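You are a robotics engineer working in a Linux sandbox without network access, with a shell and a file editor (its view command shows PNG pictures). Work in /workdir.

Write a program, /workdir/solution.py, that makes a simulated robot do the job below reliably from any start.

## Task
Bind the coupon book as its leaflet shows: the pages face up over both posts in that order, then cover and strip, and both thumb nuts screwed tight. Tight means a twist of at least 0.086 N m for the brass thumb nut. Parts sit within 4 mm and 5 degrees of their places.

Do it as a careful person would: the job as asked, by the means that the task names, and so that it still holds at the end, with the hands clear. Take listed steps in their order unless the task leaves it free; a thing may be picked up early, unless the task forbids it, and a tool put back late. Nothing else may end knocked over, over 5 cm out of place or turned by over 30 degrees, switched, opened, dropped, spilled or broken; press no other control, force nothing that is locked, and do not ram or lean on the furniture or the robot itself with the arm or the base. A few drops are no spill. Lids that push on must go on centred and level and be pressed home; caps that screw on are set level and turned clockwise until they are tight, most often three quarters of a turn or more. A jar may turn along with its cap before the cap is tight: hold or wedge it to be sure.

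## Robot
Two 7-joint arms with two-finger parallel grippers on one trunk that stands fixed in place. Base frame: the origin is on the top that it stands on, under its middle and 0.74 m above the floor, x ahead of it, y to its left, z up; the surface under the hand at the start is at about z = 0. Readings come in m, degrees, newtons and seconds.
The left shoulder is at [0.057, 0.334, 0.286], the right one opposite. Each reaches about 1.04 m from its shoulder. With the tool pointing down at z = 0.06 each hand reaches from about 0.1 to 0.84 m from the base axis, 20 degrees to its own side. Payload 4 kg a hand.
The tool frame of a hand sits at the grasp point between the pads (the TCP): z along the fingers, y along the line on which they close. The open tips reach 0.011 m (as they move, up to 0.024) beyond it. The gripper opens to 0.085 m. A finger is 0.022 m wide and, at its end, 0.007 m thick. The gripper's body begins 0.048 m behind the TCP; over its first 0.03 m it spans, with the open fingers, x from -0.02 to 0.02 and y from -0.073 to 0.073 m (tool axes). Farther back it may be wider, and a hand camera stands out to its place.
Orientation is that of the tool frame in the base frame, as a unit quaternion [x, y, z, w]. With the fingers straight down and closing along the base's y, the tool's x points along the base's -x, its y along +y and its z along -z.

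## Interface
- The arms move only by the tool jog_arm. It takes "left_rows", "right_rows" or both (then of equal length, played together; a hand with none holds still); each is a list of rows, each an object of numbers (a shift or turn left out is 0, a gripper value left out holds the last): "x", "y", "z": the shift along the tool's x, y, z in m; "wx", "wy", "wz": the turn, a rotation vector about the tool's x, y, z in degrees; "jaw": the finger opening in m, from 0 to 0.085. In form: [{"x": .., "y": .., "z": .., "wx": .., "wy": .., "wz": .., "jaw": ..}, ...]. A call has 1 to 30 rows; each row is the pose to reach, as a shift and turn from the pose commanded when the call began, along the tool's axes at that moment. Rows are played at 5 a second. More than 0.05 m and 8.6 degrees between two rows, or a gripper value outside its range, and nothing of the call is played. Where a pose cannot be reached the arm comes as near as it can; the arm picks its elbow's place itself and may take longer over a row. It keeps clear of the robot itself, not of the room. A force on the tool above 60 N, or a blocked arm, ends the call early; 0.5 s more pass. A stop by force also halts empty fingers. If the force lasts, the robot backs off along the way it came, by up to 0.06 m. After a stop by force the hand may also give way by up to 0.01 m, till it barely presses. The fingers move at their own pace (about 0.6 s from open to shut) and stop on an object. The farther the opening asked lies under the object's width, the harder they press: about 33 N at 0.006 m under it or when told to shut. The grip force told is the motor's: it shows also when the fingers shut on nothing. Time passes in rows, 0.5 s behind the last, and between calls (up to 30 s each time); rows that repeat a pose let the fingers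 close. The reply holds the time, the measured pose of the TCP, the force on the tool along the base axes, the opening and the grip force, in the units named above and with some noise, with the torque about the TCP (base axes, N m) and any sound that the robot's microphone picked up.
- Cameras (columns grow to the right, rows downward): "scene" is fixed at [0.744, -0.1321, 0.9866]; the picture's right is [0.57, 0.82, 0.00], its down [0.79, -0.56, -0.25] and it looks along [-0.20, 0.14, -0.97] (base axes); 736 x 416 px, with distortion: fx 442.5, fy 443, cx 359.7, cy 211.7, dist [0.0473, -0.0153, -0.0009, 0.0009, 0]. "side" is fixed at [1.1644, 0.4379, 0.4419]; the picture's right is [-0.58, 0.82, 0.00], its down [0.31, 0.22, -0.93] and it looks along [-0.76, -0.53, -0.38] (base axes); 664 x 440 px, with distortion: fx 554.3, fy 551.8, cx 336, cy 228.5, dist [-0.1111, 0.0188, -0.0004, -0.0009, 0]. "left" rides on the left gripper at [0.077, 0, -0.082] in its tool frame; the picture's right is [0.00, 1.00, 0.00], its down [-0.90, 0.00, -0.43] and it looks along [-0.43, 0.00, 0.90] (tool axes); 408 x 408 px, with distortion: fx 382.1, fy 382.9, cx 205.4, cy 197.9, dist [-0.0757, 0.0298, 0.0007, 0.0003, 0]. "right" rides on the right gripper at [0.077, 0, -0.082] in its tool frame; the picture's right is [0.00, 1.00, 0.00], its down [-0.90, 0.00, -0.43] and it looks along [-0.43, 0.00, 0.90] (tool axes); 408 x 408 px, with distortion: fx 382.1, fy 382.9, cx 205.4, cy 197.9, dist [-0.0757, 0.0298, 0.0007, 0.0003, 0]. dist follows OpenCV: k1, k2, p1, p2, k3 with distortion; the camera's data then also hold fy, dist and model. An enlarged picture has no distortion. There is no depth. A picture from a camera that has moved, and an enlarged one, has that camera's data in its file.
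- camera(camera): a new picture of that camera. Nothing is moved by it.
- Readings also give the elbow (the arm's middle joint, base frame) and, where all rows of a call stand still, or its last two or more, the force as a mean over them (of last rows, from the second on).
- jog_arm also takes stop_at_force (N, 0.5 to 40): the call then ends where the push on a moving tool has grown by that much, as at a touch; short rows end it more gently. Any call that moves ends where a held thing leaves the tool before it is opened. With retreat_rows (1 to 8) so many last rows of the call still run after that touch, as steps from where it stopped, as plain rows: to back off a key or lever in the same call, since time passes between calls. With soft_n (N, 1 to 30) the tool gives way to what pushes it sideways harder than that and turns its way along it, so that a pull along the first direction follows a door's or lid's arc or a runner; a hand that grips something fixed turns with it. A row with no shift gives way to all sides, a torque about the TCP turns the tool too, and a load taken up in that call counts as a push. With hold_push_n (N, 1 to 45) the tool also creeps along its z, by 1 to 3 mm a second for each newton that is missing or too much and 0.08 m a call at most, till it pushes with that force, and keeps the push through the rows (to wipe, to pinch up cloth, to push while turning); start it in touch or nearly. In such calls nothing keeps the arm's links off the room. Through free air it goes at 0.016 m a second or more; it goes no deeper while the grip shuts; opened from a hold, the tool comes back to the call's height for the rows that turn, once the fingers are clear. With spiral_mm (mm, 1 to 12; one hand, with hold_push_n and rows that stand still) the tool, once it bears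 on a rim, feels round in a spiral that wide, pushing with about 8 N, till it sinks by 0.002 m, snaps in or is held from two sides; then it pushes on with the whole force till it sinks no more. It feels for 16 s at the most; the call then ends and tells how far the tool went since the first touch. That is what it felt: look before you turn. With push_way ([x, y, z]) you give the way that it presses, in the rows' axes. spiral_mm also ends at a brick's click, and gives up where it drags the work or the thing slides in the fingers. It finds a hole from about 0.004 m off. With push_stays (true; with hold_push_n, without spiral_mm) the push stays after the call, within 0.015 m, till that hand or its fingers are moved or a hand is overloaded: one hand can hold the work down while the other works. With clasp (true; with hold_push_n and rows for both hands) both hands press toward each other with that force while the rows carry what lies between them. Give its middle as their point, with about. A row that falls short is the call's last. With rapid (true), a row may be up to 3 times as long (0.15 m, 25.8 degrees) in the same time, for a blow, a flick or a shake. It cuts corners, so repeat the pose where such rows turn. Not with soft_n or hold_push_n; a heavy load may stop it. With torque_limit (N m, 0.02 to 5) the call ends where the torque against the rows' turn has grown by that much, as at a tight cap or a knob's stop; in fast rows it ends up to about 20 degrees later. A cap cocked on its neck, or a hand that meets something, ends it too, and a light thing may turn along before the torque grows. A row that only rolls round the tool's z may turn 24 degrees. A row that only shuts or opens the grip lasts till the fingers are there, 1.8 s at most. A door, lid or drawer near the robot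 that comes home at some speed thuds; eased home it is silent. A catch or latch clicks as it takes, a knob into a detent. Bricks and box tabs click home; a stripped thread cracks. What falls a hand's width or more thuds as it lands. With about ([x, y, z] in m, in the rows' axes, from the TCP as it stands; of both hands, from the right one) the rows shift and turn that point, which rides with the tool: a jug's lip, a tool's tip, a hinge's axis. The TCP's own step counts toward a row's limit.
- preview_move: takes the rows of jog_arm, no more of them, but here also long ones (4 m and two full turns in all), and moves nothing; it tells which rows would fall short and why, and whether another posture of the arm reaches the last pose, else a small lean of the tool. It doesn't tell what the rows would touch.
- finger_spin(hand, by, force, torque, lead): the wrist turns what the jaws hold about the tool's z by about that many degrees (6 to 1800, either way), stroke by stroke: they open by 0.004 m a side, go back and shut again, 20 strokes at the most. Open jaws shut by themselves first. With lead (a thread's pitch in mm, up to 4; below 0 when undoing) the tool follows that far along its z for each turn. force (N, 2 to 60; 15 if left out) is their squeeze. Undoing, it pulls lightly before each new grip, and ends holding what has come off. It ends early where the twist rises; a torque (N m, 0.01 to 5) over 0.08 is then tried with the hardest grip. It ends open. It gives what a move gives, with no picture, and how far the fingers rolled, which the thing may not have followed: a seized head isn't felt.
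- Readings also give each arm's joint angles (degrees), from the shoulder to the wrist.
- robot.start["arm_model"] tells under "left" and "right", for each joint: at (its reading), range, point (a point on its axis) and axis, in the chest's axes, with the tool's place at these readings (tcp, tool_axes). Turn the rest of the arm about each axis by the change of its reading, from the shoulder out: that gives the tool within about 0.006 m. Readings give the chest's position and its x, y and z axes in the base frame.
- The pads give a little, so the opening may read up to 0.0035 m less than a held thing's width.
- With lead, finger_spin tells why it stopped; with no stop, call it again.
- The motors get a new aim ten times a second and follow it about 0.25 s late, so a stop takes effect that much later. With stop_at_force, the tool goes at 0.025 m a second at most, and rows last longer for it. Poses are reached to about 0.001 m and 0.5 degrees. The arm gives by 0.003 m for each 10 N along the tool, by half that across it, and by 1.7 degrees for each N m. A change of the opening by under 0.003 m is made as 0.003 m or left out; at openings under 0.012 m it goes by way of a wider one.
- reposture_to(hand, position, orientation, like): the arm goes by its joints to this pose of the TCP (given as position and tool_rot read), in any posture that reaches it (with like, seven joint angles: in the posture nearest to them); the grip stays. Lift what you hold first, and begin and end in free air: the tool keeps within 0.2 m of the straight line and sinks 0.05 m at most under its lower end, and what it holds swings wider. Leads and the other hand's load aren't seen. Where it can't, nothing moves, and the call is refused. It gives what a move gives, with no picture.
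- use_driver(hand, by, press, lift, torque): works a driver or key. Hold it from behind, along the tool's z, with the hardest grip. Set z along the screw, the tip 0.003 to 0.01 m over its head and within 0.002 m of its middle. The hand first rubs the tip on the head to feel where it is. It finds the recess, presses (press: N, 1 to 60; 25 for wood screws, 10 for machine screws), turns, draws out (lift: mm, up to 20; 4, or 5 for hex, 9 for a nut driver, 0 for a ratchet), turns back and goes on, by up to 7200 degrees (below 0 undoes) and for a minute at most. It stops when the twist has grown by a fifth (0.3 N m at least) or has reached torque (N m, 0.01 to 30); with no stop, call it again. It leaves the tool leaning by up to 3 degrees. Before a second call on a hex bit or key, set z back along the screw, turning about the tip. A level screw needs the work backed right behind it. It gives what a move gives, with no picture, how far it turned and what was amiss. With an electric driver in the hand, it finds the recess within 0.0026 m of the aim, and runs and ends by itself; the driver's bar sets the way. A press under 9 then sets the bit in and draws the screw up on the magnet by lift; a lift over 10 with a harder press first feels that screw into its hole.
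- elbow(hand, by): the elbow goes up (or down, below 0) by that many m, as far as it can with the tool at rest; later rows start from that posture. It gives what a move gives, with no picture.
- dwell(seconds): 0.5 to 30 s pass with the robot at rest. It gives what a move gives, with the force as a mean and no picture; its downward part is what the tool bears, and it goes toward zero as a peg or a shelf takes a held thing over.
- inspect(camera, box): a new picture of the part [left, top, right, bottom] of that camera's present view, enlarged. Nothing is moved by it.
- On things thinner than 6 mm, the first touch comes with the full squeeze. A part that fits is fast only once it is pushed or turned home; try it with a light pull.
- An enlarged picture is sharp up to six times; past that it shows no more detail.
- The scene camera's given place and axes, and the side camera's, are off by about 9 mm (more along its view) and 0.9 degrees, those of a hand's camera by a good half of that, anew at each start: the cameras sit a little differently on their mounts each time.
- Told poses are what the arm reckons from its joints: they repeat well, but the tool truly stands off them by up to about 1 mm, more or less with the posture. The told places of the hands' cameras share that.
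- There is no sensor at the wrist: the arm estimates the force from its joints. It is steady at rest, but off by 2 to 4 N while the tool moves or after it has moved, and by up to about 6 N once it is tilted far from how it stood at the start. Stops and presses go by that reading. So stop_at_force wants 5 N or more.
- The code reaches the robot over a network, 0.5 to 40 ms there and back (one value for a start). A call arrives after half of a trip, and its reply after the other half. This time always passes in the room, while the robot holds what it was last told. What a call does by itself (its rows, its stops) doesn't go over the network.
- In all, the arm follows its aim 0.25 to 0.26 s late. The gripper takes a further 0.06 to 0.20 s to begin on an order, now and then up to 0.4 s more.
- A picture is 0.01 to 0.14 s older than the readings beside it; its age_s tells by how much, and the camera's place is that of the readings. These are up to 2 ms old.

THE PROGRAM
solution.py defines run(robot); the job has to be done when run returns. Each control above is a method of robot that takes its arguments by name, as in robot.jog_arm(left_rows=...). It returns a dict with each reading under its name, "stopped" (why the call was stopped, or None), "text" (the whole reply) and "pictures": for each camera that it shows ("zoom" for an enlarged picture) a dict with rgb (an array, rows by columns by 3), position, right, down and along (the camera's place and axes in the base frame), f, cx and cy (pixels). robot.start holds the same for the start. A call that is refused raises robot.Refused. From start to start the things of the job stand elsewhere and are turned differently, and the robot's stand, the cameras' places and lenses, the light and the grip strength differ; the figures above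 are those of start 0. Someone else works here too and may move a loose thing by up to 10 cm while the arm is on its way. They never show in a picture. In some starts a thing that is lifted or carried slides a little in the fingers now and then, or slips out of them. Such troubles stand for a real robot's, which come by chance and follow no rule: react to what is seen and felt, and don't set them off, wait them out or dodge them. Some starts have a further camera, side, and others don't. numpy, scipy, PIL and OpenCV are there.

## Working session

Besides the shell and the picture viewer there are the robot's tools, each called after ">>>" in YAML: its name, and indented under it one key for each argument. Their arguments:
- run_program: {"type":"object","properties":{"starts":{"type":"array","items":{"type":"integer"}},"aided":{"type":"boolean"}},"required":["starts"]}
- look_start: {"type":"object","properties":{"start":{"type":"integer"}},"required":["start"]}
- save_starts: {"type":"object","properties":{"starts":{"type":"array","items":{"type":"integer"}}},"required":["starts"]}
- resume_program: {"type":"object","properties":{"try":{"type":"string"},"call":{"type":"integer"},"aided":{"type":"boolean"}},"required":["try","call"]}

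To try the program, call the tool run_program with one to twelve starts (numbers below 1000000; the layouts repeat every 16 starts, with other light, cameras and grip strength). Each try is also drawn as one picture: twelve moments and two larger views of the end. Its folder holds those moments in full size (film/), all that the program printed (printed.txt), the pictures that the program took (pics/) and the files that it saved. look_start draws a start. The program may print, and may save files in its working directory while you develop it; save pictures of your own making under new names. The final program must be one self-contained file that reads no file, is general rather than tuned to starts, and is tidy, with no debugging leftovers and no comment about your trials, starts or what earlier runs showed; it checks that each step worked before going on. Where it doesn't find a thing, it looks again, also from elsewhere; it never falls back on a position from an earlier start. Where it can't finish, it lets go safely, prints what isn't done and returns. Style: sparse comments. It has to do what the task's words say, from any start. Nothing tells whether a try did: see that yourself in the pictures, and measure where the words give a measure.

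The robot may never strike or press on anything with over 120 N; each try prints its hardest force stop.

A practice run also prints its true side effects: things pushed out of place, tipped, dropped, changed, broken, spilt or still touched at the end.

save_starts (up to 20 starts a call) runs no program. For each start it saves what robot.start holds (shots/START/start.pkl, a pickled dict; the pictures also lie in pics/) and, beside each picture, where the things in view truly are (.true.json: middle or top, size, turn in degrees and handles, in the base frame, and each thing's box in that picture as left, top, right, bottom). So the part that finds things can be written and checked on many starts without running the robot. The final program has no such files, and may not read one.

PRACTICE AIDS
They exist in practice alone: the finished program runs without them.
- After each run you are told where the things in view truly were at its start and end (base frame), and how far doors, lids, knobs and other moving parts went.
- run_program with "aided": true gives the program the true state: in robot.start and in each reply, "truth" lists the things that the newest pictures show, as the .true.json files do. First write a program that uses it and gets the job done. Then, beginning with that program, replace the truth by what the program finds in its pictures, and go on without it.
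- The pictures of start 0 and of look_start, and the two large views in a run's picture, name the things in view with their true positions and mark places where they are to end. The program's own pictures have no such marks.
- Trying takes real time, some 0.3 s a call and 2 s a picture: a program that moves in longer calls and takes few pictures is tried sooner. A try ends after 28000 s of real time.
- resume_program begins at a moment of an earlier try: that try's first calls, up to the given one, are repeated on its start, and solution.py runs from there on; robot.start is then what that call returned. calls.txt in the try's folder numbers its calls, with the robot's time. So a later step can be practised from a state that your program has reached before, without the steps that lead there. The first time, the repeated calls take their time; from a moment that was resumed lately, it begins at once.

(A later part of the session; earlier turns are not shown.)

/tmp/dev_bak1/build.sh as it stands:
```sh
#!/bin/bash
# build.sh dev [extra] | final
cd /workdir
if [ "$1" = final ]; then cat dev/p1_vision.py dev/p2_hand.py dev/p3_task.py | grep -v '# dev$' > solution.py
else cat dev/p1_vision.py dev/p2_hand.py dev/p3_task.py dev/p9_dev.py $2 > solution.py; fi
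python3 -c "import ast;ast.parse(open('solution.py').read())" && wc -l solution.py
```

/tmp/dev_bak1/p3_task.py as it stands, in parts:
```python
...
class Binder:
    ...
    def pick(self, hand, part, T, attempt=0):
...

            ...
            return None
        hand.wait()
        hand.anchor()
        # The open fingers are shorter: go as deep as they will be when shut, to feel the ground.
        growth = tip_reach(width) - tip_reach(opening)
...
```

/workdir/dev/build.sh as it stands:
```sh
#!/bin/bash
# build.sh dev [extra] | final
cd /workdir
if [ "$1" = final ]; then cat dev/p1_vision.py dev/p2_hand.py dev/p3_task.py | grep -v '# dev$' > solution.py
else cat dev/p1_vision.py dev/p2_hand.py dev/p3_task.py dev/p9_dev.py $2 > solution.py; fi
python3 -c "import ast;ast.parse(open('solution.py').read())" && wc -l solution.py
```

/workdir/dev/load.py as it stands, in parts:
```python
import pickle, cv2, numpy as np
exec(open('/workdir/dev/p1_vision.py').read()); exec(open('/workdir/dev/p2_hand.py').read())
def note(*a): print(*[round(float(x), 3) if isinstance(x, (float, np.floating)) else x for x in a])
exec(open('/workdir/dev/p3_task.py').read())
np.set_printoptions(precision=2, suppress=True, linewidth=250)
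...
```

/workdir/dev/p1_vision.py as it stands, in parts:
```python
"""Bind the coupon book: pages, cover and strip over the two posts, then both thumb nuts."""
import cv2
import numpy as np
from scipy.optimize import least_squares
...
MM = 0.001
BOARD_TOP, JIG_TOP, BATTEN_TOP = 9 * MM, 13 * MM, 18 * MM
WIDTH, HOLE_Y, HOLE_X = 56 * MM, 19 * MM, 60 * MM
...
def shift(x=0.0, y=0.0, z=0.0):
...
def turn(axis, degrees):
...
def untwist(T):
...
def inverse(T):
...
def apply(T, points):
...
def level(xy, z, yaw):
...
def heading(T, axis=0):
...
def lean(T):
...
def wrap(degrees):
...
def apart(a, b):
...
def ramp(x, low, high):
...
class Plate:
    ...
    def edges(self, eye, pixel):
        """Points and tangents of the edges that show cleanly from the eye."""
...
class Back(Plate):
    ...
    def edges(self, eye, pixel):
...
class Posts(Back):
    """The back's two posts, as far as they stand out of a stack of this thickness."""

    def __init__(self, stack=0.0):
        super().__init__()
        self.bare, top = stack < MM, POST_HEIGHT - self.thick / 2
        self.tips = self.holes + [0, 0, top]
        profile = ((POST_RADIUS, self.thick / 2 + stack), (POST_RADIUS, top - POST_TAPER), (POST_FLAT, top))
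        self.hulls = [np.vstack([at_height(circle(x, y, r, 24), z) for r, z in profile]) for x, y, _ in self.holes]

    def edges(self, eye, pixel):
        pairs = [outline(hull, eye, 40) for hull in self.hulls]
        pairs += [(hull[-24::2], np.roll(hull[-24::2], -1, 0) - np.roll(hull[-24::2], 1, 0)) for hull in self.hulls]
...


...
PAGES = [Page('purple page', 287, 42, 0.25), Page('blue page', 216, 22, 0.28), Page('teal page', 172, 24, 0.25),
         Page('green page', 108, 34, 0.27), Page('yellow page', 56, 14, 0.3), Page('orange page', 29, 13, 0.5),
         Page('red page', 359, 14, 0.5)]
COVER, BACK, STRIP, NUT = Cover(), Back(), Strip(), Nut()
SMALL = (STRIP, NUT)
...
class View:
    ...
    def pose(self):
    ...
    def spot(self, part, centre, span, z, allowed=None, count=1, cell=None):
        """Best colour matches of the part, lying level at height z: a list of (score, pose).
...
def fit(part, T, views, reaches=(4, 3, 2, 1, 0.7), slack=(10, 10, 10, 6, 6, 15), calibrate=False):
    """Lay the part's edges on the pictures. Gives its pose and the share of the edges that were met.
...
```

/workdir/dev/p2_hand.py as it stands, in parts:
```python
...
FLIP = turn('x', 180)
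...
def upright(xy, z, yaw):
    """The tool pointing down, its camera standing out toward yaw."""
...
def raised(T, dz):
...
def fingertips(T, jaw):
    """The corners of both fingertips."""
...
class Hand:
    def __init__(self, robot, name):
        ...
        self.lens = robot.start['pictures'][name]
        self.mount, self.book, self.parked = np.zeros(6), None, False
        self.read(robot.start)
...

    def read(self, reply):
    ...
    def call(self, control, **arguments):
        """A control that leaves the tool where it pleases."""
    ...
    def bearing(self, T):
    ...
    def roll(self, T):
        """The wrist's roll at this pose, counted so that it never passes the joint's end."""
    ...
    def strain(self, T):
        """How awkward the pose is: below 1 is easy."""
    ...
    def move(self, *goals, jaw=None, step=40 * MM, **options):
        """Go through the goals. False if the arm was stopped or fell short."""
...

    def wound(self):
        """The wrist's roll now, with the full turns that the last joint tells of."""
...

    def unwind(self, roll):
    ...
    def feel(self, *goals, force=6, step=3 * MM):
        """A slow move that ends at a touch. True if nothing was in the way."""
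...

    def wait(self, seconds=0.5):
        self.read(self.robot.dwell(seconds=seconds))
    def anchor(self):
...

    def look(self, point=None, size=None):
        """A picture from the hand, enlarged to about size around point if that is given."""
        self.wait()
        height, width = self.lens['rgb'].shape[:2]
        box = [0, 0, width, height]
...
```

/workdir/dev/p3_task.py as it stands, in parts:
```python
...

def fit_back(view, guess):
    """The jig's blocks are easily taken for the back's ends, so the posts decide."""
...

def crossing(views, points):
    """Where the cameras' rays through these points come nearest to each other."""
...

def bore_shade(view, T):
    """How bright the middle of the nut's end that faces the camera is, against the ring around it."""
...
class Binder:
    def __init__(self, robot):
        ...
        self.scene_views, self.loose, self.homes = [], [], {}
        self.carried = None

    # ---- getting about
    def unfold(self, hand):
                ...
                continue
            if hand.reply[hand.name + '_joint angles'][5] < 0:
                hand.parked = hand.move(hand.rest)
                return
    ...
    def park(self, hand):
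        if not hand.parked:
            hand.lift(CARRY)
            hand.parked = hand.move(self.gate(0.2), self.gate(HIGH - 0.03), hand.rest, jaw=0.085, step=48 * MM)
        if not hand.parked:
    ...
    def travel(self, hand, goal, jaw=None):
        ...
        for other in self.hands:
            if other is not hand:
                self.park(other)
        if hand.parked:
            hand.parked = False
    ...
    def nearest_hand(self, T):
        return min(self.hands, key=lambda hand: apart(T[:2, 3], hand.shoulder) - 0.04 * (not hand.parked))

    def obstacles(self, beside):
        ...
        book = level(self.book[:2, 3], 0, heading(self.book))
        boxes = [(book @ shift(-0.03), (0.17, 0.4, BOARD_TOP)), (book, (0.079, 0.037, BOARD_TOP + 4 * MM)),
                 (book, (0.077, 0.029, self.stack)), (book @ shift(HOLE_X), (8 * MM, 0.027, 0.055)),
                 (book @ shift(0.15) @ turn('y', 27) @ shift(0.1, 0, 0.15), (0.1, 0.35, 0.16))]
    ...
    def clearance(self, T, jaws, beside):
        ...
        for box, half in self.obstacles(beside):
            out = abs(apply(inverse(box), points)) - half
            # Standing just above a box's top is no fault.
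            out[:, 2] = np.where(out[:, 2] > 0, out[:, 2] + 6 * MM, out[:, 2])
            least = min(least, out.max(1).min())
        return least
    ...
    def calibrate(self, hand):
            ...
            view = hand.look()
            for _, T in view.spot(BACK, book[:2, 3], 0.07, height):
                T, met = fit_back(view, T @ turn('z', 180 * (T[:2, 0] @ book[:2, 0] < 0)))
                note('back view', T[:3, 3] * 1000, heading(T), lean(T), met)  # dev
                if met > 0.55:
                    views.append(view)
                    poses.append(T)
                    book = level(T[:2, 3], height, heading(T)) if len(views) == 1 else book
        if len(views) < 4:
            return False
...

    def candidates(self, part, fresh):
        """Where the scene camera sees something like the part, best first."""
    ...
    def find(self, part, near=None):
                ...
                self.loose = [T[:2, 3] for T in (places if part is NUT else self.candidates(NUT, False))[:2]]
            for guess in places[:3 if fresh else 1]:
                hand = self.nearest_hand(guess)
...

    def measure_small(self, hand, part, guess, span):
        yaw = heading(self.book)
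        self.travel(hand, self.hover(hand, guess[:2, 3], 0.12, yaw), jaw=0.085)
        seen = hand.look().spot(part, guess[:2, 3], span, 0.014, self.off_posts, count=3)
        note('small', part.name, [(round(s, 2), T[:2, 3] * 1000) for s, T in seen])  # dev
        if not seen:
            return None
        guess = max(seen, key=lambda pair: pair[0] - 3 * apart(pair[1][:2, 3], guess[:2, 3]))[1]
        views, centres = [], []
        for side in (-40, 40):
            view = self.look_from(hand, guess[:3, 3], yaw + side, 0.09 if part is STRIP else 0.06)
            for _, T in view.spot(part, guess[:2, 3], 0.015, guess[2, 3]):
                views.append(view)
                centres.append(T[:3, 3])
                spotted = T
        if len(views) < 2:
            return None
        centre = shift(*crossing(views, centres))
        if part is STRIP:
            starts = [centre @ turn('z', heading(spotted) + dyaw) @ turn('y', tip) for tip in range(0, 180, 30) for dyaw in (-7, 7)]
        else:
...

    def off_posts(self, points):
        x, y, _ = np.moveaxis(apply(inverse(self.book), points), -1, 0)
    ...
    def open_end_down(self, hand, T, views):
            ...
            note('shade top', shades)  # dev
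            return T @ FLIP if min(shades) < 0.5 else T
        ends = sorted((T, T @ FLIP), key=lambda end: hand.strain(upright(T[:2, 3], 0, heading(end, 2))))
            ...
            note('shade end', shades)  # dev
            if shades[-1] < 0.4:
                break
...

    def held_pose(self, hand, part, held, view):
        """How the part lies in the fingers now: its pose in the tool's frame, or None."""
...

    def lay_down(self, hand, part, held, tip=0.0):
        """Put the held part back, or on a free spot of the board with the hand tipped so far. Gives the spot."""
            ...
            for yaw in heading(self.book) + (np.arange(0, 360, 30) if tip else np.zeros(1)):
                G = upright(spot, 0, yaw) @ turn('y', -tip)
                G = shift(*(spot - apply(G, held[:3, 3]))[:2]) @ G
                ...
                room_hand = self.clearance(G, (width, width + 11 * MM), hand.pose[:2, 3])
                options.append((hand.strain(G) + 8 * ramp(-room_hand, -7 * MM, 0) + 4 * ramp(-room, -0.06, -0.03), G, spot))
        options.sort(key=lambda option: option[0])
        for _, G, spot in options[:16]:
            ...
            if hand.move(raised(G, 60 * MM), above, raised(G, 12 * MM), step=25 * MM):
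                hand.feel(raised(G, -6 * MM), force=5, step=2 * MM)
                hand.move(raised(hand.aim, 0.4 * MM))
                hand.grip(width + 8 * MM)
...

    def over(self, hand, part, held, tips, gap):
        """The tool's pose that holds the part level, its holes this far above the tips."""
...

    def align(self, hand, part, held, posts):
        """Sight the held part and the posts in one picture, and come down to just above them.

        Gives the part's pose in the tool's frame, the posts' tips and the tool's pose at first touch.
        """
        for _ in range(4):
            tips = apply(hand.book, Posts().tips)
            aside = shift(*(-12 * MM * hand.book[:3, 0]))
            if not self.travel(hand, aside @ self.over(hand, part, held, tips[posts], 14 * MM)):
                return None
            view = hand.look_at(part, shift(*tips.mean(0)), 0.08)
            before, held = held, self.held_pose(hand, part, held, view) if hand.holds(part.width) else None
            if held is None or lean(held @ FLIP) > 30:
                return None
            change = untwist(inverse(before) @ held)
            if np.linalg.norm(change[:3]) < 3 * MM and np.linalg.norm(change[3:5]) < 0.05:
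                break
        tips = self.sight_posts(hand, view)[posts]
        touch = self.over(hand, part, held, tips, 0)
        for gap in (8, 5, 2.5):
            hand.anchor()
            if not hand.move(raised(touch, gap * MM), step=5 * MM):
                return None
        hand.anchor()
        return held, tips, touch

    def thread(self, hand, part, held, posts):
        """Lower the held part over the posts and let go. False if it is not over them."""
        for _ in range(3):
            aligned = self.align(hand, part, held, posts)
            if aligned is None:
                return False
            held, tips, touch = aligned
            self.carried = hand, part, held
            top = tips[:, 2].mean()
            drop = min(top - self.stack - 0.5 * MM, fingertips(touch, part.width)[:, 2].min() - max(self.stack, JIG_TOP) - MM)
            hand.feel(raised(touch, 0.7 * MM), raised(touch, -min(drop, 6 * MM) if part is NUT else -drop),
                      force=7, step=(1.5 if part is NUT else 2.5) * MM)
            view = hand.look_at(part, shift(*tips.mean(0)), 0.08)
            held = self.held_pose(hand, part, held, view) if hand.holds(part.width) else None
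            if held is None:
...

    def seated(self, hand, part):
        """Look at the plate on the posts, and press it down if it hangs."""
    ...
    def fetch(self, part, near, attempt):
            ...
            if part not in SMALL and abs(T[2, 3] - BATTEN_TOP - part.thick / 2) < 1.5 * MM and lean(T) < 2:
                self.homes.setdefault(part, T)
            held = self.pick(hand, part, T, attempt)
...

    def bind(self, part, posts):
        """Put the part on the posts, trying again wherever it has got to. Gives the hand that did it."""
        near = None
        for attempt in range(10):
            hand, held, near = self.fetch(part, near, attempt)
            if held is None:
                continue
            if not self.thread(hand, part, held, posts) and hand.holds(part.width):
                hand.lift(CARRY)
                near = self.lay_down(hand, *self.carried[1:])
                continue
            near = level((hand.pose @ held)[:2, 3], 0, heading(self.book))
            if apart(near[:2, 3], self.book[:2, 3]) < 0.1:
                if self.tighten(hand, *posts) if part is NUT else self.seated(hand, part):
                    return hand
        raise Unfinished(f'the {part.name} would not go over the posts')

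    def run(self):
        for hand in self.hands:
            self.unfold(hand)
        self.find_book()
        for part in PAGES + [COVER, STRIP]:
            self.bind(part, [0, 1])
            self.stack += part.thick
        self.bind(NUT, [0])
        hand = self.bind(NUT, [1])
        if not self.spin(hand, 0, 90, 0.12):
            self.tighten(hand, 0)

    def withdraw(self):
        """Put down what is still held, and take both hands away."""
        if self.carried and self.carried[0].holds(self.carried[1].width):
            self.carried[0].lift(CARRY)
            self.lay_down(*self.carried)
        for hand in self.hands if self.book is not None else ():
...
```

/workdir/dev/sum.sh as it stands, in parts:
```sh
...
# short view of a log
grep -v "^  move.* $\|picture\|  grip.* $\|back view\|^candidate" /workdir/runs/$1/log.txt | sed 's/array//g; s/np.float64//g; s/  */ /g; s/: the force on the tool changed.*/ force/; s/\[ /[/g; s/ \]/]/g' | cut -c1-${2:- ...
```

```bash
cd /workdir && python3 - <<'E'
p='dev/p3_task.py'; s=open(p).read()
def rep(a,b,cnt=1):
    global s
    assert s.count(a)>=1, a
    s=s.replace(a,b) if cnt==0 else s.replace(a,b,cnt)

# clearance: boxes reach down to the floor
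rep("""            out = abs(apply(inverse(box), points)) - half
            # Standing just above a box's top is no fault.
            out[:, 2] = np.where(out[:, 2] > 0, out[:, 2] + 6 * MM, out[:, 2])
""","""            local = apply(inverse(box), points)
            out = abs(local) - half
            # Only a box's top counts, and standing just above it is no fault.
            above = local[:, 2] - half[2]
            out[:, 2] = above + 6 * MM * (above > 0)
""")
rep("""        boxes = [(book @ shift(-0.03), (0.17, 0.4, BOARD_TOP)), (book, (0.079, 0.037, BOARD_TOP + 4 * MM)),
""","""        boxes = [(book, (1, 1, 0)), (book @ shift(-0.03), (0.17, 0.4, BOARD_TOP)), (book, (0.079, 0.037, JIG_TOP)),
""")
# posture guard
rep("""            if hand.reply[hand.name + '_joint angles'][5] < 0:
                hand.parked""","""            if not hand.folded():
                hand.parked""")
rep("""        if not hand.parked:
            self.unfold(hand)
""","""        if not hand.parked or hand.folded():
            self.unfold(hand)
""")
rep("""            if other is not hand:
                self.park(other)
""","""            if other is not hand or hand.folded() and hand.squeeze < 5:
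                self.park(other)
""")
rep("""        return min(self.hands, key=lambda hand: apart(T[:2, 3], hand.shoulder) - 0.04 * (not hand.parked))
""","""        def cost(hand):
            reach = apart(T[:2, 3], hand.shoulder)
            return reach + ramp(reach, 0.7, 0.76) - 0.04 * (not hand.parked) + 0.06 * hand.misses

        return min(self.hands, key=cost)
""")
# small parts
a=s.index("    def measure_small"); b=s.index("    def off_posts")
s=s[:a]+'''    def measure_small(self, hand, part, guess, span):
        yaw = heading(self.book)
        self.travel(hand, self.hover(hand, guess[:2, 3] - 0.025 * self.book[:2, 0], 0.12, yaw), jaw=0.085)
        seen = hand.look().spot(part, guess[:2, 3], span, 0.014, self.off_posts, count=3)
        note('small', part.name, [(round(s, 2), T[:2, 3] * 1000) for s, T in seen])  # dev
        seen.sort(key=lambda pair: 3 * apart(pair[1][:2, 3], guess[:2, 3]) - pair[0])
        for _, guess in seen[:2]:
            views, centres = [], []
            for side in (-40, 40):
                view = self.look_from(hand, guess[:3, 3], yaw + side, 0.1 if part is STRIP else 0.07)
                for _, spotted in view.spot(part, guess[:2, 3], 0.02, guess[2, 3]):
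                    views.append(view)
                    centres.append(spotted[:3, 3])
            T = fit_small(part, views, level(*np.split(crossing(views, centres), [2]), heading(spotted))) if len(views) == 2 else None
            if T is not None:
                return T if part is STRIP else self.open_end_down(hand, T, views)
        return None

'''+s[b:]
s=s.replace("""            T = fit_small(part, views, level(*np.split(crossing(views, centres), [2]), heading(spotted))) if len(views) == 2 else None
            if T is not None:
""","""            if len(views) < 2:
                continue
            T = fit_small(part, views, shift(*crossing(views, centres)) @ turn('z', heading(spotted)))
            if T is not None:
""")
rep('''def bore_shade(''','''def fit_small(part, views, centre):
    """The pose of the strip or a nut that lies anyhow near centre, or None."""
    if part is STRIP:
        starts = [centre @ turn('z', yaw) @ turn('y', tip) for tip in range(0, 180, 30) for yaw in (-7, 7)]
    else:
        starts = [centre] + [centre @ turn('z', yaw) @ turn('y', 90) for yaw in range(0, 180, 30)]
    fits = [fit(part, T, views, reaches=(3, 3, 2.5, 2, 1.5, 1, 0.7), slack=(4, 4, 6, 12, 12, 12)) for T in starts]
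    T, met = max(fits, key=lambda pair: pair[1])
    note('fit', part.name, centre[:3, 3] * 1000, T[:3, 3] * 1000, heading(T, 1), lean(T), np.array([m for _, m in fits]))  # dev
    if met < (0.56 if part is STRIP else 0.45) or not 2 * MM < T[2, 3] < 50 * MM:
        return None
    return T @ FLIP if T[2, 2] < 0 else T


def bore_shade(''')
rep("return T @ FLIP if min(shades) < 0.5 else T","return T @ FLIP if min(shades) < 0.6 else T")
rep("if shades[-1] < 0.4:","if shades[-1] < 0.5:")
rep("for guess in places[:3 if fresh else 1]:","for guess in places[:4 if fresh else 1]:")
# held pose
a=s.index("    def held_pose"); b=s.index("    def lay_down")
s=s[:a]+'''    def held_pose(self, hand, part, held, views):
        """How the part lies in the fingers now: its pose in the tool's frame, or None."""
        if not hand.holds(part.width):
            return None
        slack = (3, 1, 1.5, 3, 3, 3) if part in SMALL else (6, 2, 6, 3, 8, 3)
        best, most = None, 0.4
        for tip, x, z in itertools.product((0, -12, 12), (0, -4, 4, -9, 9), (0, 3, -3)):
            start = shift(x * MM, 0, z * MM) @ shift(*held[:3, 3]) @ turn('y', tip) @ shift(*-held[:3, 3]) @ held
            T, met = fit(part, hand.pose @ start, views, reaches=(3, 2, 1.5, 1, 0.7, 0.5), slack=slack)
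            worth = met - 0.02 * np.hypot(x, z) - 0.005 * abs(tip)
            if worth > most:
                best, most = T, worth
            if met > 0.72 and best is T:
                break
        if best is None:
            return None
        best = inverse(hand.pose) @ best
        if part is NUT:
            # The fingers hide its sides, so its distance can't be seen.
            sight = best[:3, 3] - apply(inverse(hand.pose), views[0].pose[:3, 3])
            best[:3, 3] += sight * (held[2, 3] - best[2, 3]) / sight[2]
        note('held', part.name, best[:3, 3] * 1000, np.degrees(untwist(best @ FLIP)[3:]), most, (x, z, tip), 'was', held[:3, 3] * 1000)  # dev
        return best

'''+s[b:]
# lay down
rep("G = upright(spot, 0, yaw) @ turn('y', -tip)","G = upright(spot, 0, yaw) @ turn('y', tip)")
rep("""                options.append((hand.strain(G) + 8 * ramp(-room_hand, -7 * MM, 0) + 4 * ramp(-room, -0.06, -0.03), G, spot))
""","""                # Tipped outward the wrist would straighten, and tipped inward reach its end.
                wrist = tip / 60 * abs(abs(wrap(yaw - hand.bearing(G))) - 105) / 30
                crowding = 8 * ramp(-room_hand, -7 * MM, 0) + 4 * ramp(-room, -0.06, -0.03)
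                options.append((hand.strain(G) + wrist + crowding, G, spot))
""")
rep("""                hand.feel(raised(G, -6 * MM), force=5, step=2 * MM)
""","""                hand.wait()
                hand.feel(raised(G, -6 * MM), force=7, step=2 * MM)
""")
open(p,'w').write(s)
p='dev/p2_hand.py'; s=open(p).read()
rep("self.mount, self.book, self.parked = np.zeros(6), None, False","self.mount, self.book, self.parked, self.misses = np.zeros(6), None, False, 0")
rep('''    def wound(self):''','''    def folded(self):
        """Whether the wrist is bent the way that leaves it little roll."""
        return self.reply[self.name + '_joint angles'][5] > 0

    def wound(self):''')
rep('''    def look(self, point=None, size=None):
        """A picture from the hand, enlarged to about size around point if that is given."""
        self.wait()
''','''    def look(self, point=None, size=None, settled=False):
        """A picture from the hand, enlarged to about size around point if that is given."""
        if not settled:
            self.wait()
''')
open(p,'w').write(s)
p='dev/p1_vision.py'; s=open(p).read()
rep("import cv2\n","import itertools\n\nimport cv2\n")
rep('''    """The back's two posts, as far as they stand out of a stack of this thickness."""

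    def __init__(self, stack=0.0):''','''    """The back's posts, as far as they stand out of a stack of this thickness."""

    def __init__(self, stack=0.0, which=(0, 1)):''')
rep("""        self.tips = self.holes + [0, 0, top]
""","""        self.tips = self.holes[list(which)] + [0, 0, top]
""")
rep("for x, y, _ in self.holes]\n\n    def edges(self, eye, pixel):\n        pairs","for x, y, _ in self.tips]\n\n    def edges(self, eye, pixel):\n        pairs")
open(p,'w').write(s)
E
grep -n "def sight_posts" dev/p3_task.py
```

```text
486:    def sight_posts(self, hand, view):
```

```bash
cd /workdir && python3 - <<'E'
p='dev/p3_task.py'; s=open(p).read()
def rep(a,b):
    global s
    assert s.count(a)==1, (s.count(a),a)
    s=s.replace(a,b)
a=s.index("    def sight_posts"); b=s.index("    def over(")
s=s[:a]+'''    def sight_posts(self, hand, view, which):
        """The posts' tips as this view has them, for the back has some play in its jig. None if they don't show."""
        posts, best, most = Posts(self.stack - BOARD_TOP - BACK.thick, which), None, 0.4
        for x, y in ((0, 0), (1.5, 0), (-1.5, 0), (0, 1.5), (0, -1.5)):
            T, met = fit(posts, hand.book @ shift(x * MM, y * MM), [view], reaches=(1.5, 1.2, 1, 0.7, 0.5, 0.4),
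                         slack=(1.5, 1.5, 0.7, 0.3, 0.1, 1))
            if met > most:
                best, most = T, met
            if most > 0.72:
                break
        note('posts', None if best is None else (apply(inverse(hand.book), apply(best, posts.tips)) - posts.tips).ravel() * 1000, most, (x, y))  # dev
        return None if best is None else apply(best, posts.tips)

    def look_at_posts(self, hand, part):
        close = hand.look(apply(hand.book, Posts().tips).mean(0), 0.08)
        return [close] if part in SMALL else [close, hand.look(settled=True)]

'''+s[b:]
a=s.index("    def align("); b=s.index("    def seated(")
s=s[:a]+'''    def align(self, hand, part, held, posts):
        """Sight the held part and the posts together, and come down to just above them.

        Gives the part's pose in the tool's frame, the posts' tips and the tool's pose at first touch.
        """
        expected = apply(hand.book, Posts(which=posts).tips)
        aside = shift(*(-12 * MM * hand.book[:3, 0]))
        for _ in range(4):
            if not self.travel(hand, aside @ self.over(hand, part, held, expected, 14 * MM)):
                return None
            views = self.look_at_posts(hand, part)
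            before, held = held, self.held_pose(hand, part, held, views)
            if held is None or lean(held @ FLIP) > 30:
                return None
            self.carried = hand, part, held
            change = untwist(inverse(before) @ held)
            if np.linalg.norm(change[:3]) < 3 * MM and np.linalg.norm(change[3:5]) < 0.05:
                break
        tips = self.sight_posts(hand, views[0], posts)
        if tips is None and not self.book_checked:
            return None
        tips = expected if tips is None else tips
        touch = self.over(hand, part, held, tips, 0)
        for gap in (8, 5, 2.5):
            hand.anchor()
            if not hand.move(raised(touch, gap * MM), step=5 * MM):
                return None
        hand.anchor()
        return held, tips, touch

    def thread(self, hand, part, held, posts):
        """Lower the held part over the posts and let go. False if it is not over them."""
        for _ in range(3):
            aligned = self.align(hand, part, held, posts)
            if aligned is None:
                return False
            held, tips, touch = aligned
            if self.lower_nut(hand, touch) if part is NUT else self.lower_plate(hand, part, held, tips, touch):
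                self.let_go(hand, part.width + 10 * MM)
                return True
            hand.move(raised(touch, 10 * MM), step=8 * MM)
        return False

    def lower_plate(self, hand, part, held, tips, touch):
        top = tips[:, 2].mean()
        room = fingertips(touch, part.width)[:, 2].min() - max(self.stack, JIG_TOP) - MM
        hand.feel(raised(touch, 0.7 * MM), raised(touch, -min(top - self.stack - 0.5 * MM, room)), force=7, step=2.5 * MM)
        held = self.held_pose(hand, part, held, [hand.look_at(part, shift(*tips.mean(0)), 0.08)])
        if held is None:
            return False
        holes = apply(hand.pose @ held, part.holes)
        sunk = top - holes[:, 2].max() + part.thick / 2
        note('sunk', sunk * 1000, 'holes', (holes.mean(0) - tips.mean(0))[:2] * 1000)  # dev
        return sunk > 2.2 * MM and apart(holes.mean(0), tips.mean(0)) < 2.5 * MM

    def lower_nut(self, hand, touch):
        """On its post the nut sinks some 4 mm, to where the thread begins."""
        hand.feel(raised(touch, 0.7 * MM), raised(touch, -8 * MM), force=7, step=1.5 * MM)
        sunk = touch[2, 3] - hand.pose[2, 3]
        note('sunk', sunk * 1000)  # dev
        if sunk < 2.4 * MM:
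            return hand.seek() and hand.holds(NUT.width)
        return sunk < 6.5 * MM and hand.holds(NUT.width)

'''+s[b:]
rep("        self.carried = None\n","        self.top, self.carried, self.book_checked = BACK, None, False\n")
rep('''    def candidates(self''','''    def follow_book(self, hand):
        """The board is loose: look whether the book still lies where it did."""
        self.travel(hand, self.gate(0.13), jaw=0.085)
        view, height = hand.look(), self.stack - self.top.thick / 2
        if self.top is BACK:
            T = see_back(view, self.book, 0.12)
        else:
            T = self.fit_sheet(self.top, view, self.book[:2, 3], 0.12, min(height, 0.028))
        note('book', None if T is None else ((T - hand.book)[:2, 3] * 1000, heading(inverse(hand.book) @ T)))  # dev
        self.book_checked = T is not None
        if T is not None and apart(apply(T, [HOLE_X, 0, 0]), apply(hand.book, [HOLE_X, 0, 0])) > 2 * MM:
            self.book = level(T[:2, 3], self.book[2, 3], heading(T))
            for either in self.hands:
                either.book = self.book

    def candidates(self''')
rep('''            for _, T in view.spot(BACK, book[:2, 3], 0.07, height):
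                T, met = fit_back(view, T @ turn('z', 180 * (T[:2, 0] @ book[:2, 0] < 0)))
                note('back view', T[:3, 3] * 1000, heading(T), lean(T), met)  # dev
                if met > 0.55:
                    views.append(view)
                    poses.append(T)
                    book = level(T[:2, 3], height, heading(T)) if len(views) == 1 else book
''','''            T = see_back(view, book, 0.07 if views else 0.12)
            if T is not None:
                views.append(view)
                poses.append(T)
                book = level(T[:2, 3], height, heading(T)) if len(views) == 1 else book
''')
a=s.index("def fit_back("); b=s.index("def crossing(")
s=s[:a]+'''def see_back(view, near, span):
    """The back's pose, or None. The jig's blocks are easily taken for its ends, so the posts decide."""
    best, most = None, 0.55
    for _, guess in view.spot(BACK, near[:2, 3], span, BOARD_TOP + BACK.thick / 2):
        guess = guess @ turn('z', 180 * (guess[:2, 0] @ near[:2, 0] < 0))
        for x in (0, 4, -4, 8, -8, 12, -12):
            T, _ = fit(BACK, guess @ shift(x * MM), [view], reaches=(5, 4, 3, 2, 1.5), slack=(5, 10, 10, 1, 1, 15))
            T, met = fit(Posts(), T, [view], reaches=(1.5, 1.5, 1, 0.7, 0.7), slack=(3, 3, 3, 2, 2, 2))
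            if met > most:
                best, most = T, met
            if most > 0.75:
                break
    note('back view', None if best is None else best[:3, 3] * 1000, most)  # dev
    return best


'''+s[b:]
rep("self.homes.setdefault(part, T)","self.homes[part] = T")
a=s.index("    def bind("); b=s.index("    def withdraw(")
s=s[:a]+'''    def bind(self, part, posts):
        """Put the part on the posts, trying again wherever it has got to. Gives the hand that did it."""
        near, self.book_checked = None, False
        for hand in self.hands:
            hand.misses = 0
        for attempt in range(12):
            hand, held, near = self.fetch(part, near, attempt)
            if held is None:
                hand.misses += 1
                continue
            if self.thread(hand, part, held, posts):
                if self.tighten(hand, *posts) if part is NUT else self.seated(hand, part):
                    return hand
                near = level(apply(hand.book, [HOLE_X if part in SMALL else 0, 0, 0]), 0, heading(self.book))
            elif hand.holds(part.width):
                hand.lift(CARRY)
                near = self.lay_down(*self.carried)
            self.follow_book(hand)
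        raise Unfinished(f'the {part.name} would not go over the posts')

    def run(self):
        for hand in self.hands:
            self.unfold(hand)
        self.find_book()
        for part in PAGES + [COVER, STRIP]:
            self.bind(part, [0, 1])
            self.stack += part.thick
            self.top = self.top if part is STRIP else part
        self.bind(NUT, [0])
        hand = self.bind(NUT, [1])
        if not self.spin(hand, 0, 90, 0.12):
            self.tighten(hand, 0)

'''+s[b:]
open(p,'w').write(s)
p='dev/p2_hand.py'; s=open(p).read()
rep('''    def wait(self''','''    def seek(self):
        """Feel round for a hole under what the hand holds. True if it sank in."""
        start = self.pose
        reply = self.read(self.robot.jog_arm(**{self.name + '_rows': [{}] * 3}, hold_push_n=8, spiral_mm=4))
        self.aim = self.pose
        note('seek', (self.pose - start)[:3, 3] * 1000, reply.get(f'the {self.name} tool went since the first touch'), reply['stopped'], reply['time_s'])  # dev
        return 'sank' in (reply['stopped'] or '') and start[2, 3] - self.pose[2, 3] < 7 * MM

    def wait(self''')
open(p,'w').write(s)
E
cat > dev/x1.py <<'E'

def run(robot):
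    b = Binder(robot)
    for h in b.hands: b.unfold(h)
    b.find_book()
    h, held, T = b.fetch(NUT, None, 0)
    held, tips, touch = b.align(h, NUT, held, [1])
    for dx, dy in ((0, 0), (0.8, 0), (-1.2, 0), (0, 1.5), (2, 0), (-2.5, 0), (0, -2.5), (3.5, 0), (-3, 3), (7, 0), (0, 0)):
        goal = shift(dx * MM, dy * MM) @ touch
        h.move(raised(goal, 10 * MM), step=8 * MM)
        for gap in (8, 5, 2.5):
            h.anchor(); h.move(raised(goal, gap * MM), step=5 * MM)
        h.anchor()
        note('OFFSET', dx, dy, (h.pose - touch)[:3, 3] * 1000)
        ok = b.lower_nut(h, goal)
        note('RESULT', ok, (h.pose - touch)[:3, 3] * 1000, h.reply[h.name + '_force'], [(t['name'][-4:], t['centre']) for t in robot.camera(camera=h.name).get('truth', []) if 'back' in t['name'] or 'nut' in t['name']])
        h.move(raised(h.aim, 10 * MM), step=8 * MM)
    h.lift(CARRY)
    near = b.lay_down(h, NUT, held, 62)
    h, held, T = b.fetch(NUT, near, 0)
    h.lift(CARRY)
    b.lay_down(h, NUT, held)
    b.follow_book(h)
E
dev/build.sh dev "dev/x1.py"
```

```text
1387 solution.py
```

>>> run_program:
  starts: [3]
  aided: true

```text
start 3: the program ran to its end; ended at 297 s after 184 calls; force stops 0; side effects: none; picture: runs/015_start3/film.png
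truly, at the start (base frame, m): purple coupon page middle [0.389, 0.225, 0.019], turned 88.0 degrees; blue coupon page middle [0.555, -0.12, 0.019], turned 93.0 degrees; teal coupon page middle [0.556, 0.32, 0.019], turned 92.0 degrees; green coupon page middle [0.388, -0.025, 0.019], turned 87.0 degrees; yellow coupon page middle [0.556, 0.225, 0.019], turned 87.0 degrees; orange coupon page middle [0.388, -0.12, 0.019], turned 92.0 degrees; red coupon page middle [0.389, 0.32, 0.019], turned 93.0 degrees; cream heart cover middle [0.552, -0.025, 0.02], turned 92.0 degrees; walnut binding strip middle [0.583, 0.083, 0.013], turned 164.0 degrees; brass thumb nut middle [0.623, 0.035, 0.015], turned 10.0 degrees; brass thumb nut middle [0.557, 0.165, 0.015], turned 35.0 degrees; coupon book leaflet middle [0.174, 0.023, 0.133], turned 96.0 degrees; coupon book back middle [0.44, 0.1, 0.027], turned 90.0 degrees; coupon book board middle [0.47, 0.1, 0.009], turned 90.0 degrees
truly, at the end (base frame, m): purple coupon page middle [0.389, 0.225, 0.019], turned 88.0 degrees; blue coupon page middle [0.555, -0.12, 0.019], turned 93.0 degrees; teal coupon page middle [0.557, 0.327, 0.023], turned 95.0 degrees; green coupon page middle [0.389, -0.025, 0.019], turned 87.0 degrees; yellow coupon page middle [0.556, 0.225, 0.019], turned 87.0 degrees; orange coupon page middle [0.389, -0.12, 0.019], turned 92.0 degrees; red coupon page middle [0.389, 0.32, 0.019], turned 93.0 degrees; cream heart cover middle [0.552, -0.025, 0.02], turned 92.0 degrees; walnut binding strip middle [0.583, 0.083, 0.013], turned 164.0 degrees; brass thumb nut middle [0.623, 0.035, 0.015], turned 10.0 degrees; brass thumb nut middle [0.438, 0.41, 0.048], turned 14.0 degrees; coupon book board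 middle [0.47, 0.1, 0.009], turned 90.0 degrees; coupon book back middle [0.49, 0.372, 0.034], turned 36.0 degrees; coupon book leaflet middle [0.174, 0.023, 0.133], turned 96.0 degrees
```

```bash
cd /workdir && sed -n '/^grasp/,$p' runs/015_start3/log.txt | grep -v "picture" | sed 's/array//g; s/np.float64//g; s/  */ /g; s/: the force on the tool changed.*/ force/; s/\[ /[/g; s/ \]/]/g; s/ q \[[^]]*\]//' | cut -c1-230 | head -70
```

```text
grasp nut [556.54 165.13 37.78] 149.985 0.0 room 9.921 roll 11.337 of 105
 move left [556.54 165.13 59.78] miss [-0.78 1.53 -0.98] [-0.14 -0.08 -0.11] F [-1.3, 0.3, 0.6] jaw 0.027 0.2 125.5 
still there [0.07 0.18 -0.16] 0.878
 move left [556.61 165.31 37.3] miss [0.2 -0.22 0.2] [-0.14 -0.08 -0.] F [0.7, 0.3, 3.5] jaw 0.027 0.1 129.4 
 move left [556.61 165.31 37.78] miss [0.03 -0.12 -0.28] [-0.14 -0.08 -0.11] F [0.5, 0.4, 3.4] jaw 0.027 0.1 130.1 
 grip 0.011 -> 0.015 17.3 [0.5, 0.5, 3.5] 
 move left [556.61 165.31 52.78] miss [-0.02 -0.21 -0.18] [-0.25 -0.05 -0.] F [1.2, 1.4, 1.4] jaw 0.015 18.0 133.0 
 move left [392.16 80.94 86.48] miss [-0.17 -0.57 0.92] [-0.08 0.12 -0.33] F [0.0, -1.0, 2.0] jaw 0.015 17.5 136.8 
held nut [0.33 0.26 21.48] [-0.77 -0.98 149.94] 0.963 (0, 0, 0) was [-0. 0. 21.48]
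posts [0. 0.07 0.24] 0.743 (0, 0)
 move left [380.59 80.61 80.71] miss [0.01 0.51 0.4] [-0.09 -0.29 -0.33] F [-0.3, 0.5, 0.7] jaw 0.015 17.8 139.7 
 move left [380.59 80.61 77.71] miss [-0.38 0.02 -0.31] [-0.09 -0.29 -0.33] F [-2.1, -0.4, 1.9] jaw 0.015 17.5 140.4 
 move left [380.59 80.61 75.21] miss [-0.18 0.21 -0.01] [-0.09 -0.29 -0.33] F [0.2, 2.2, 2.2] jaw 0.015 18.0 141.2 
 move left [380.59 80.61 82.71] miss [-0.19 -0.39 -0.11] [-0.09 -0.29 -0.33] F [-0.5, 0.5, 0.4] jaw 0.015 17.9 141.9 
 move left [380.59 80.61 80.71] miss [0.52 -0.19 -0.2] [-0.09 -0.29 -0.33] F [-0.9, 0.3, 1.0] jaw 0.015 17.8 142.6 
 move left [380.59 80.61 77.71] miss [0.11 0.51 0.3] [-0.09 -0.29 -0.33] F [-0.5, 1.9, 1.5] jaw 0.015 17.5 143.4 
 move left [380.59 80.61 75.21] miss [-0.18 -0.48 -0.41] [-0.09 -0.29 -0.33] F [-0.7, 0.2, 0.3] jaw 0.015 17.8 144.1 
OFFSET 0 0 [-0.19 0.49 2.09]
 move left [380.59 80.61 64.71] miss [-0.38 0.57 5.39] [-0.09 -0.29 -0.33] F [0.4, 0.3, 3.3] jaw 0.015 17.3 146.4 stopped in row 8 (left hand) force
sunk 2.608
RESULT True [-0.29 -0.61 -2.61] [0.4, 0.3, 3.3] [('trip', [0.583, 0.083, 0.013]), (' nut', [0.623, 0.035, 0.015]), (' nut', [0.381, 0.08, 0.048]), ('back', [0.441, 0.1, 0.027])]
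 move left [380.3 80. 80.1] miss [0.2 -0.59 -0.6] [0.23 0.23 0.] F [1.5, 0.3, 0.7] jaw 0.015 17.7 148.0 
 move left [381.39 80.61 82.71] miss [0.32 -0.09 -0.21] [-0.21 0.28 0.24] F [0.5, 1.4, -0.2] jaw 0.015 18.4 148.7 
 move left [381.39 80.61 80.71] miss [-0.18 -0.89 -0.11] [-0.21 0.28 0.24] F [-0.9, 0.3, 1.0] jaw 0.015 17.8 149.5 
 move left [381.39 80.61 77.71] miss [-0.49 0.21 0.09] [-0.09 0.28 0.13] F [-0.2, 1.0, 1.3] jaw 0.015 17.9 150.2 
 move left [381.39 80.61 75.21] miss [0.42 0.72 -0.7] [-0.21 0.28 0.24] F [-0.8, 0.7, 1.6] jaw 0.015 17.6 150.9 
OFFSET 0.8 0 [1.21 -0.71 1.79]
 move left [381.39 80.61 64.71] miss [-0.03 0.18 5.39] [-0.21 0.28 0.24] F [0.0, -0.5, 3.0] jaw 0.015 17.9 153.4 stopped in row 10 (left hand) force
sunk 2.608
RESULT True [0.81 -0.21 -2.61] [0.0, -0.5, 3.0] [('trip', [0.583, 0.083, 0.013]), (' nut', [0.623, 0.035, 0.015]), (' nut', [0.382, 0.081, 0.048]), ('back', [0.442, 0.101, 0.03])]
 move left [381.4 80.4 80.1] miss [0. -0.9 -0.01] [-0. -0. -0.] F [-0.2, 0.3, 0.5] jaw 0.015 17.7 155.0 
 move left [379.39 80.61 82.71] miss [-0.19 -0.39 0.38] [0.14 -0.18 0.24] F [0.3, 1.1, -0.1] jaw 0.015 17.0 155.8 
 move left [379.39 80.61 80.71] miss [-0.18 -0.28 -0.51] [0.14 -0.18 0.24] F [0.4, 1.2, -0.6] jaw 0.015 17.5 156.5 
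 move left [379.39 80.61 77.71] miss [0.42 0.11 -0.1] [0.14 -0.18 0.24] F [-0.5, -0.8, -0.1] jaw 0.015 17.6 157.2 
 move left [379.39 80.61 75.21] miss [0.11 0.01 0.09] [0.14 -0.18 0.24] F [-0.4, -0.6, 0.0] jaw 0.015 17.9 158.0 
OFFSET -1.2 0 [-1.09 -0.01 2.59]
 move left [379.39 80.61 64.71] miss [0.23 -0.25 5.29] [0.14 -0.18 0.24] F [1.0, -0.3, 1.8] jaw 0.015 17.4 160.9 stopped in row 12 (left hand) force
sunk 2.708
RESULT True [-0.89 0.19 -2.71] [1.0, -0.3, 1.8] [('trip', [0.583, 0.083, 0.013]), (' nut', [0.623, 0.035, 0.015]), (' nut', [0.38, 0.081, 0.048]), ('back', [0.44, 0.102, 0.028])]
 move left [379.7 80.8 80.] miss [-0.31 0.09 0.6] [0. 0. 0.] F [1.1, -0.6, 0.3] jaw 0.015 17.7 162.5 
 move left [380.59 82.11 82.71] miss [-0.48 0.52 -0.31] [0.14 -0.18 -0.22] F [0.7, -0.9, 0.3] jaw 0.015 17.8 163.3 
 move left [380.59 82.11 80.71] miss [0.21 -0.19 0.09] [0.14 -0.18 -0.22] F [1.6, 0.1, -0.4] jaw 0.015 17.7 164.0 
 move left [380.59 82.11 77.71] miss [0.22 -0.39 -0.31] [0.14 -0.18 -0.22] F [-1.1, -0.1, 0.5] jaw 0.015 16.7 164.8 
 move left [380.59 82.11 75.21] miss [-0.68 0.71 0.09] [0.14 -0.18 -0.22] F [0.4, -0.2, 1.0] jaw 0.015 18.1 165.5 
OFFSET 0 1.5 [-0.69 0.79 2.59]
 move left [380.59 82.11 64.71] miss [-0.07 -0.25 5.39] [0.14 -0.18 -0.22] F [0.0, 0.0, 1.3] jaw 0.015 18.1 168.6 stopped in row 13 (left hand) force
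sunk 2.608
RESULT True [0.01 1.69 -2.61] [0.0, 0.0, 1.3] [('trip', [0.583, 0.083, 0.013]), (' nut', [0.623, 0.035, 0.015]), (' nut', [0.381, 0.083, 0.048]), ('back', [0.441, 0.103, 0.03])]
 move left [380.6 82.3 80.1] miss [0.29 -0.01 0.4] [0. 0. -0.] F [0.2, 0.5, -0.5] jaw 0.015 17.8 170.2 
 move left [382.59 80.61 82.71] miss [-0.09 -0.59 -0.31] [-0.2 0.17 -0.33] F [-0.8, 1.2, 1.4] jaw 0.015 17.6 170.9 
 move left [382.59 80.61 80.71] miss [0.61 0.2 0.7] [-0.2 0.17 -0.33] F [0.3, 0.1, 0.5] jaw 0.015 17.6 171.7 
 move left [382.59 80.61 77.71] miss [-0.98 0.32 -0.52] [-0.2 0.17 -0.33] F [0.1, 0.4, -0.2] jaw 0.015 17.2 172.4 
 move left [382.59 80.61 75.21] miss [0.82 0.21 0.] [-0.2 0.17 -0.33] F [1.2, 0.1, 0.0] jaw 0.015 17.7 173.2 
OFFSET 2 0 [2.81 -0.21 2.49]
 move left [382.59 80.61 64.71] miss [-0.03 -0.22 5.59] [-0.2 0.28 -0.22] F [-1.5, -2.1, 1.4] jaw 0.015 17.5 176.2 stopped in row 12 (left hand) force
sunk 2.408
RESULT True [2.01 0.19 -2.41] [-1.5, -2.1, 1.4] [('trip', [0.583, 0.083, 0.013]), (' nut', [0.623, 0.035, 0.015]), (' nut', [0.383, 0.081, 0.048]), ('back', [0.443, 0.101, 0.03])]
 move left [382.6 80.8 80.3] miss [-0.1 -0.3 -0.3] [0. -0.11 -0.11] F [-1.8, -0.2, 0.6] jaw 0.015 17.8 177.8 
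 move left [378.09 80.61 82.71] miss [0.12 -0.28 -0.51] [0.02 -0.29 0.24] F [-1.4, 1.6, 1.1] jaw 0.015 17.7 178.6 
 move left [378.09 80.61 80.71] miss [-0.4 0.2 0.59] [0.14 -0.29 0.24] F [-2.2, 0.6, 1.6] jaw 0.015 17.3 179.3 
 move left [378.09 80.61 77.71] miss [-0.28 0.21 -0.31] [0.14 -0.29 0.24] F [-1.0, -0.5, 0.6] jaw 0.015 17.3 180.1 
 move left [378.09 80.61 75.21] miss [0.62 -0.69 -0.] [0.02 -0.29 0.24] F [-1.3, -2.0, -0.8] jaw 0.015 17.7 180.8 
OFFSET -2.5 0 [-1.89 0.69 2.49]
 move left [378.09 80.61 64.71] miss [0.19 -0.08 7.7] [0.14 -0.18 0.24] F [-0.3, -1.8, 1.4] jaw 0.015 17.7 183.4 stopped in row 10 (left hand) force
sunk 0.308
seek [-2.7 -0.7 -5.6] [-0.0027, -0.0006, -0.0051] None 200.6
RESULT False [-4.89 -0.71 -5.91] [-0.4, -1.9, 9.3] [('trip', [0.583, 0.083, 0.013]), (' nut', [0.623, 0.035, 0.015]), (' nut', [0.377, 0.08, 0.049]), ('back', [0.438, 0.106, 0.041])]
 move left [375.7 79.9 76.8] miss [-0.44 -0.52 -3.02] [0.23 -0.12 0.] F [0.2, 0.4, -0.8] jaw 0.014 17.8 202.2 
 move left [380.59 78.11 82.71] miss [-0.44 -0.94 -3.03] [0.37 -0.18 -0.1] F [1.1, -0.3, -0.6] jaw 0.014 17.7 202.9 
 move left [380.59 78.11 80.71] miss [-0.08 -0.38 -0.52] [0.37 -0.18 0.13] F [-0.9, 1.7, -1.1] jaw 0.014 17.7 203.6 
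```

```bash
cd /workdir && sed -i 's/if sunk < 2.4 \* MM:/if sunk < 1.1 * MM:/; s/return sunk < 6.5 \* MM and/return sunk < 5.5 * MM and/' dev/p3_task.py && cat > dev/x1.py <<'E'

def run(robot):
    b = Binder(robot)
    for h in b.hands: b.unfold(h)
    b.find_book()
    h, held, T = b.fetch(NUT, None, 0)
    def truth():
        return [(t['name'][-4:], t['centre']) for t in robot.camera(camera=h.name).get('truth', []) if 'back' in t['name'] or 'nut' in t['name'] and t['centre'][2] > 0.03]
    for dx, dy, again in ((3, 0, 0), (0, 0, 1), (-2, 0, 0), (0, 2.5, 0), (1.3, 0, 0), (-3.5, -1, 0), (6, 0, 0), (0, -1.5, 1)):
        aligned = b.align(h, NUT, held, [1])
        if aligned is None: return
        held, tips, touch = aligned
        goal = shift(dx * MM, dy * MM) @ touch
        for gap in (3, 2.5):
            h.move(raised(goal, gap * MM), step=5 * MM); h.anchor()
        note('OFFSET', dx, dy, (h.pose - touch)[:3, 3] * 1000)
        ok = b.lower_nut(h, goal)
        note('RESULT', ok, (h.pose - touch)[:3, 3] * 1000, h.reply[h.name + '_force'], truth())
        if again:
            note('AGAIN', h.seek(), (h.pose - touch)[:3, 3] * 1000, truth())
        start = h.pose
        if (h.pose - touch)[2, 3] < -1.1 * MM:
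            r = h.call('finger_spin', by=-270, lead=-0.8)
            note('UNDO', r['stopped'], r.get('fingers rolled'), h.jaw, h.squeeze, (h.pose - start)[:3, 3] * 1000, truth())
            if not h.holds(NUT.width): h.grip(11 * MM)
        h.move(raised(h.aim, 6 * MM), step=4 * MM)
        tr = truth(); note('LIFTED', tr)
        if [c for n, c in tr if n == 'back'][0][2] > 0.028:
            h.move(raised(h.aim, -6 * MM), step=4 * MM); h.grip(0.025); return
        h.move(raised(h.aim, 10 * MM), step=8 * MM)
        h.unwind(h.roll(touch)); held = shift(held[0, 3], 0, held[2, 3] - (h.pose[2, 3] - 16 * MM - start[2, 3]) * 0) @ FLIP
E
dev/build.sh dev "dev/x1.py"
```

```text
1395 solution.py
```

>>> run_program:
  starts: [3]
  aided: true

```text
start 3: the program ran to its end; ended at 188 s after 90 calls; force stops 0; side effects: book nut2 is still touched; picture: runs/016_start3/film.png
truly, at the start (base frame, m): purple coupon page middle [0.389, 0.225, 0.019], turned 88.0 degrees; blue coupon page middle [0.555, -0.12, 0.019], turned 93.0 degrees; teal coupon page middle [0.556, 0.32, 0.019], turned 92.0 degrees; green coupon page middle [0.388, -0.025, 0.019], turned 87.0 degrees; yellow coupon page middle [0.556, 0.225, 0.019], turned 87.0 degrees; orange coupon page middle [0.388, -0.12, 0.019], turned 92.0 degrees; red coupon page middle [0.389, 0.32, 0.019], turned 93.0 degrees; cream heart cover middle [0.552, -0.025, 0.02], turned 92.0 degrees; walnut binding strip middle [0.583, 0.083, 0.013], turned 164.0 degrees; brass thumb nut middle [0.623, 0.035, 0.015], turned 10.0 degrees; brass thumb nut middle [0.557, 0.165, 0.015], turned 35.0 degrees; coupon book leaflet middle [0.174, 0.023, 0.133], turned 96.0 degrees; coupon book back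 middle [0.44, 0.1, 0.027], turned 90.0 degrees; coupon book board middle [0.47, 0.1, 0.009], turned 90.0 degrees
truly, at the end (base frame, m): purple coupon page middle [0.39, 0.222, 0.019], turned 88.0 degrees; blue coupon page middle [0.557, -0.123, 0.019], turned 93.0 degrees; teal coupon page middle [0.557, 0.317, 0.019], turned 92.0 degrees; green coupon page middle [0.39, -0.028, 0.019], turned 87.0 degrees; yellow coupon page middle [0.557, 0.222, 0.019], turned 87.0 degrees; orange coupon page middle [0.39, -0.123, 0.019], turned 92.0 degrees; red coupon page middle [0.39, 0.317, 0.019], turned 93.0 degrees; cream heart cover middle [0.554, -0.028, 0.02], turned 92.0 degrees; walnut binding strip middle [0.585, 0.08, 0.013], turned 165.0 degrees; brass thumb nut middle [0.625, 0.032, 0.015], turned 10.0 degrees; brass thumb nut middle [0.39, 0.08, 0.066], turned 69.0 degrees; coupon book back middle [0.442, 0.097, 0.027], turned 90.0 degrees; coupon book board middle [0.472, 0.097, 0.009], turned 90.0 degrees; coupon book leaflet middle [0.174, 0.023, 0.133], turned 96.0 degrees
```

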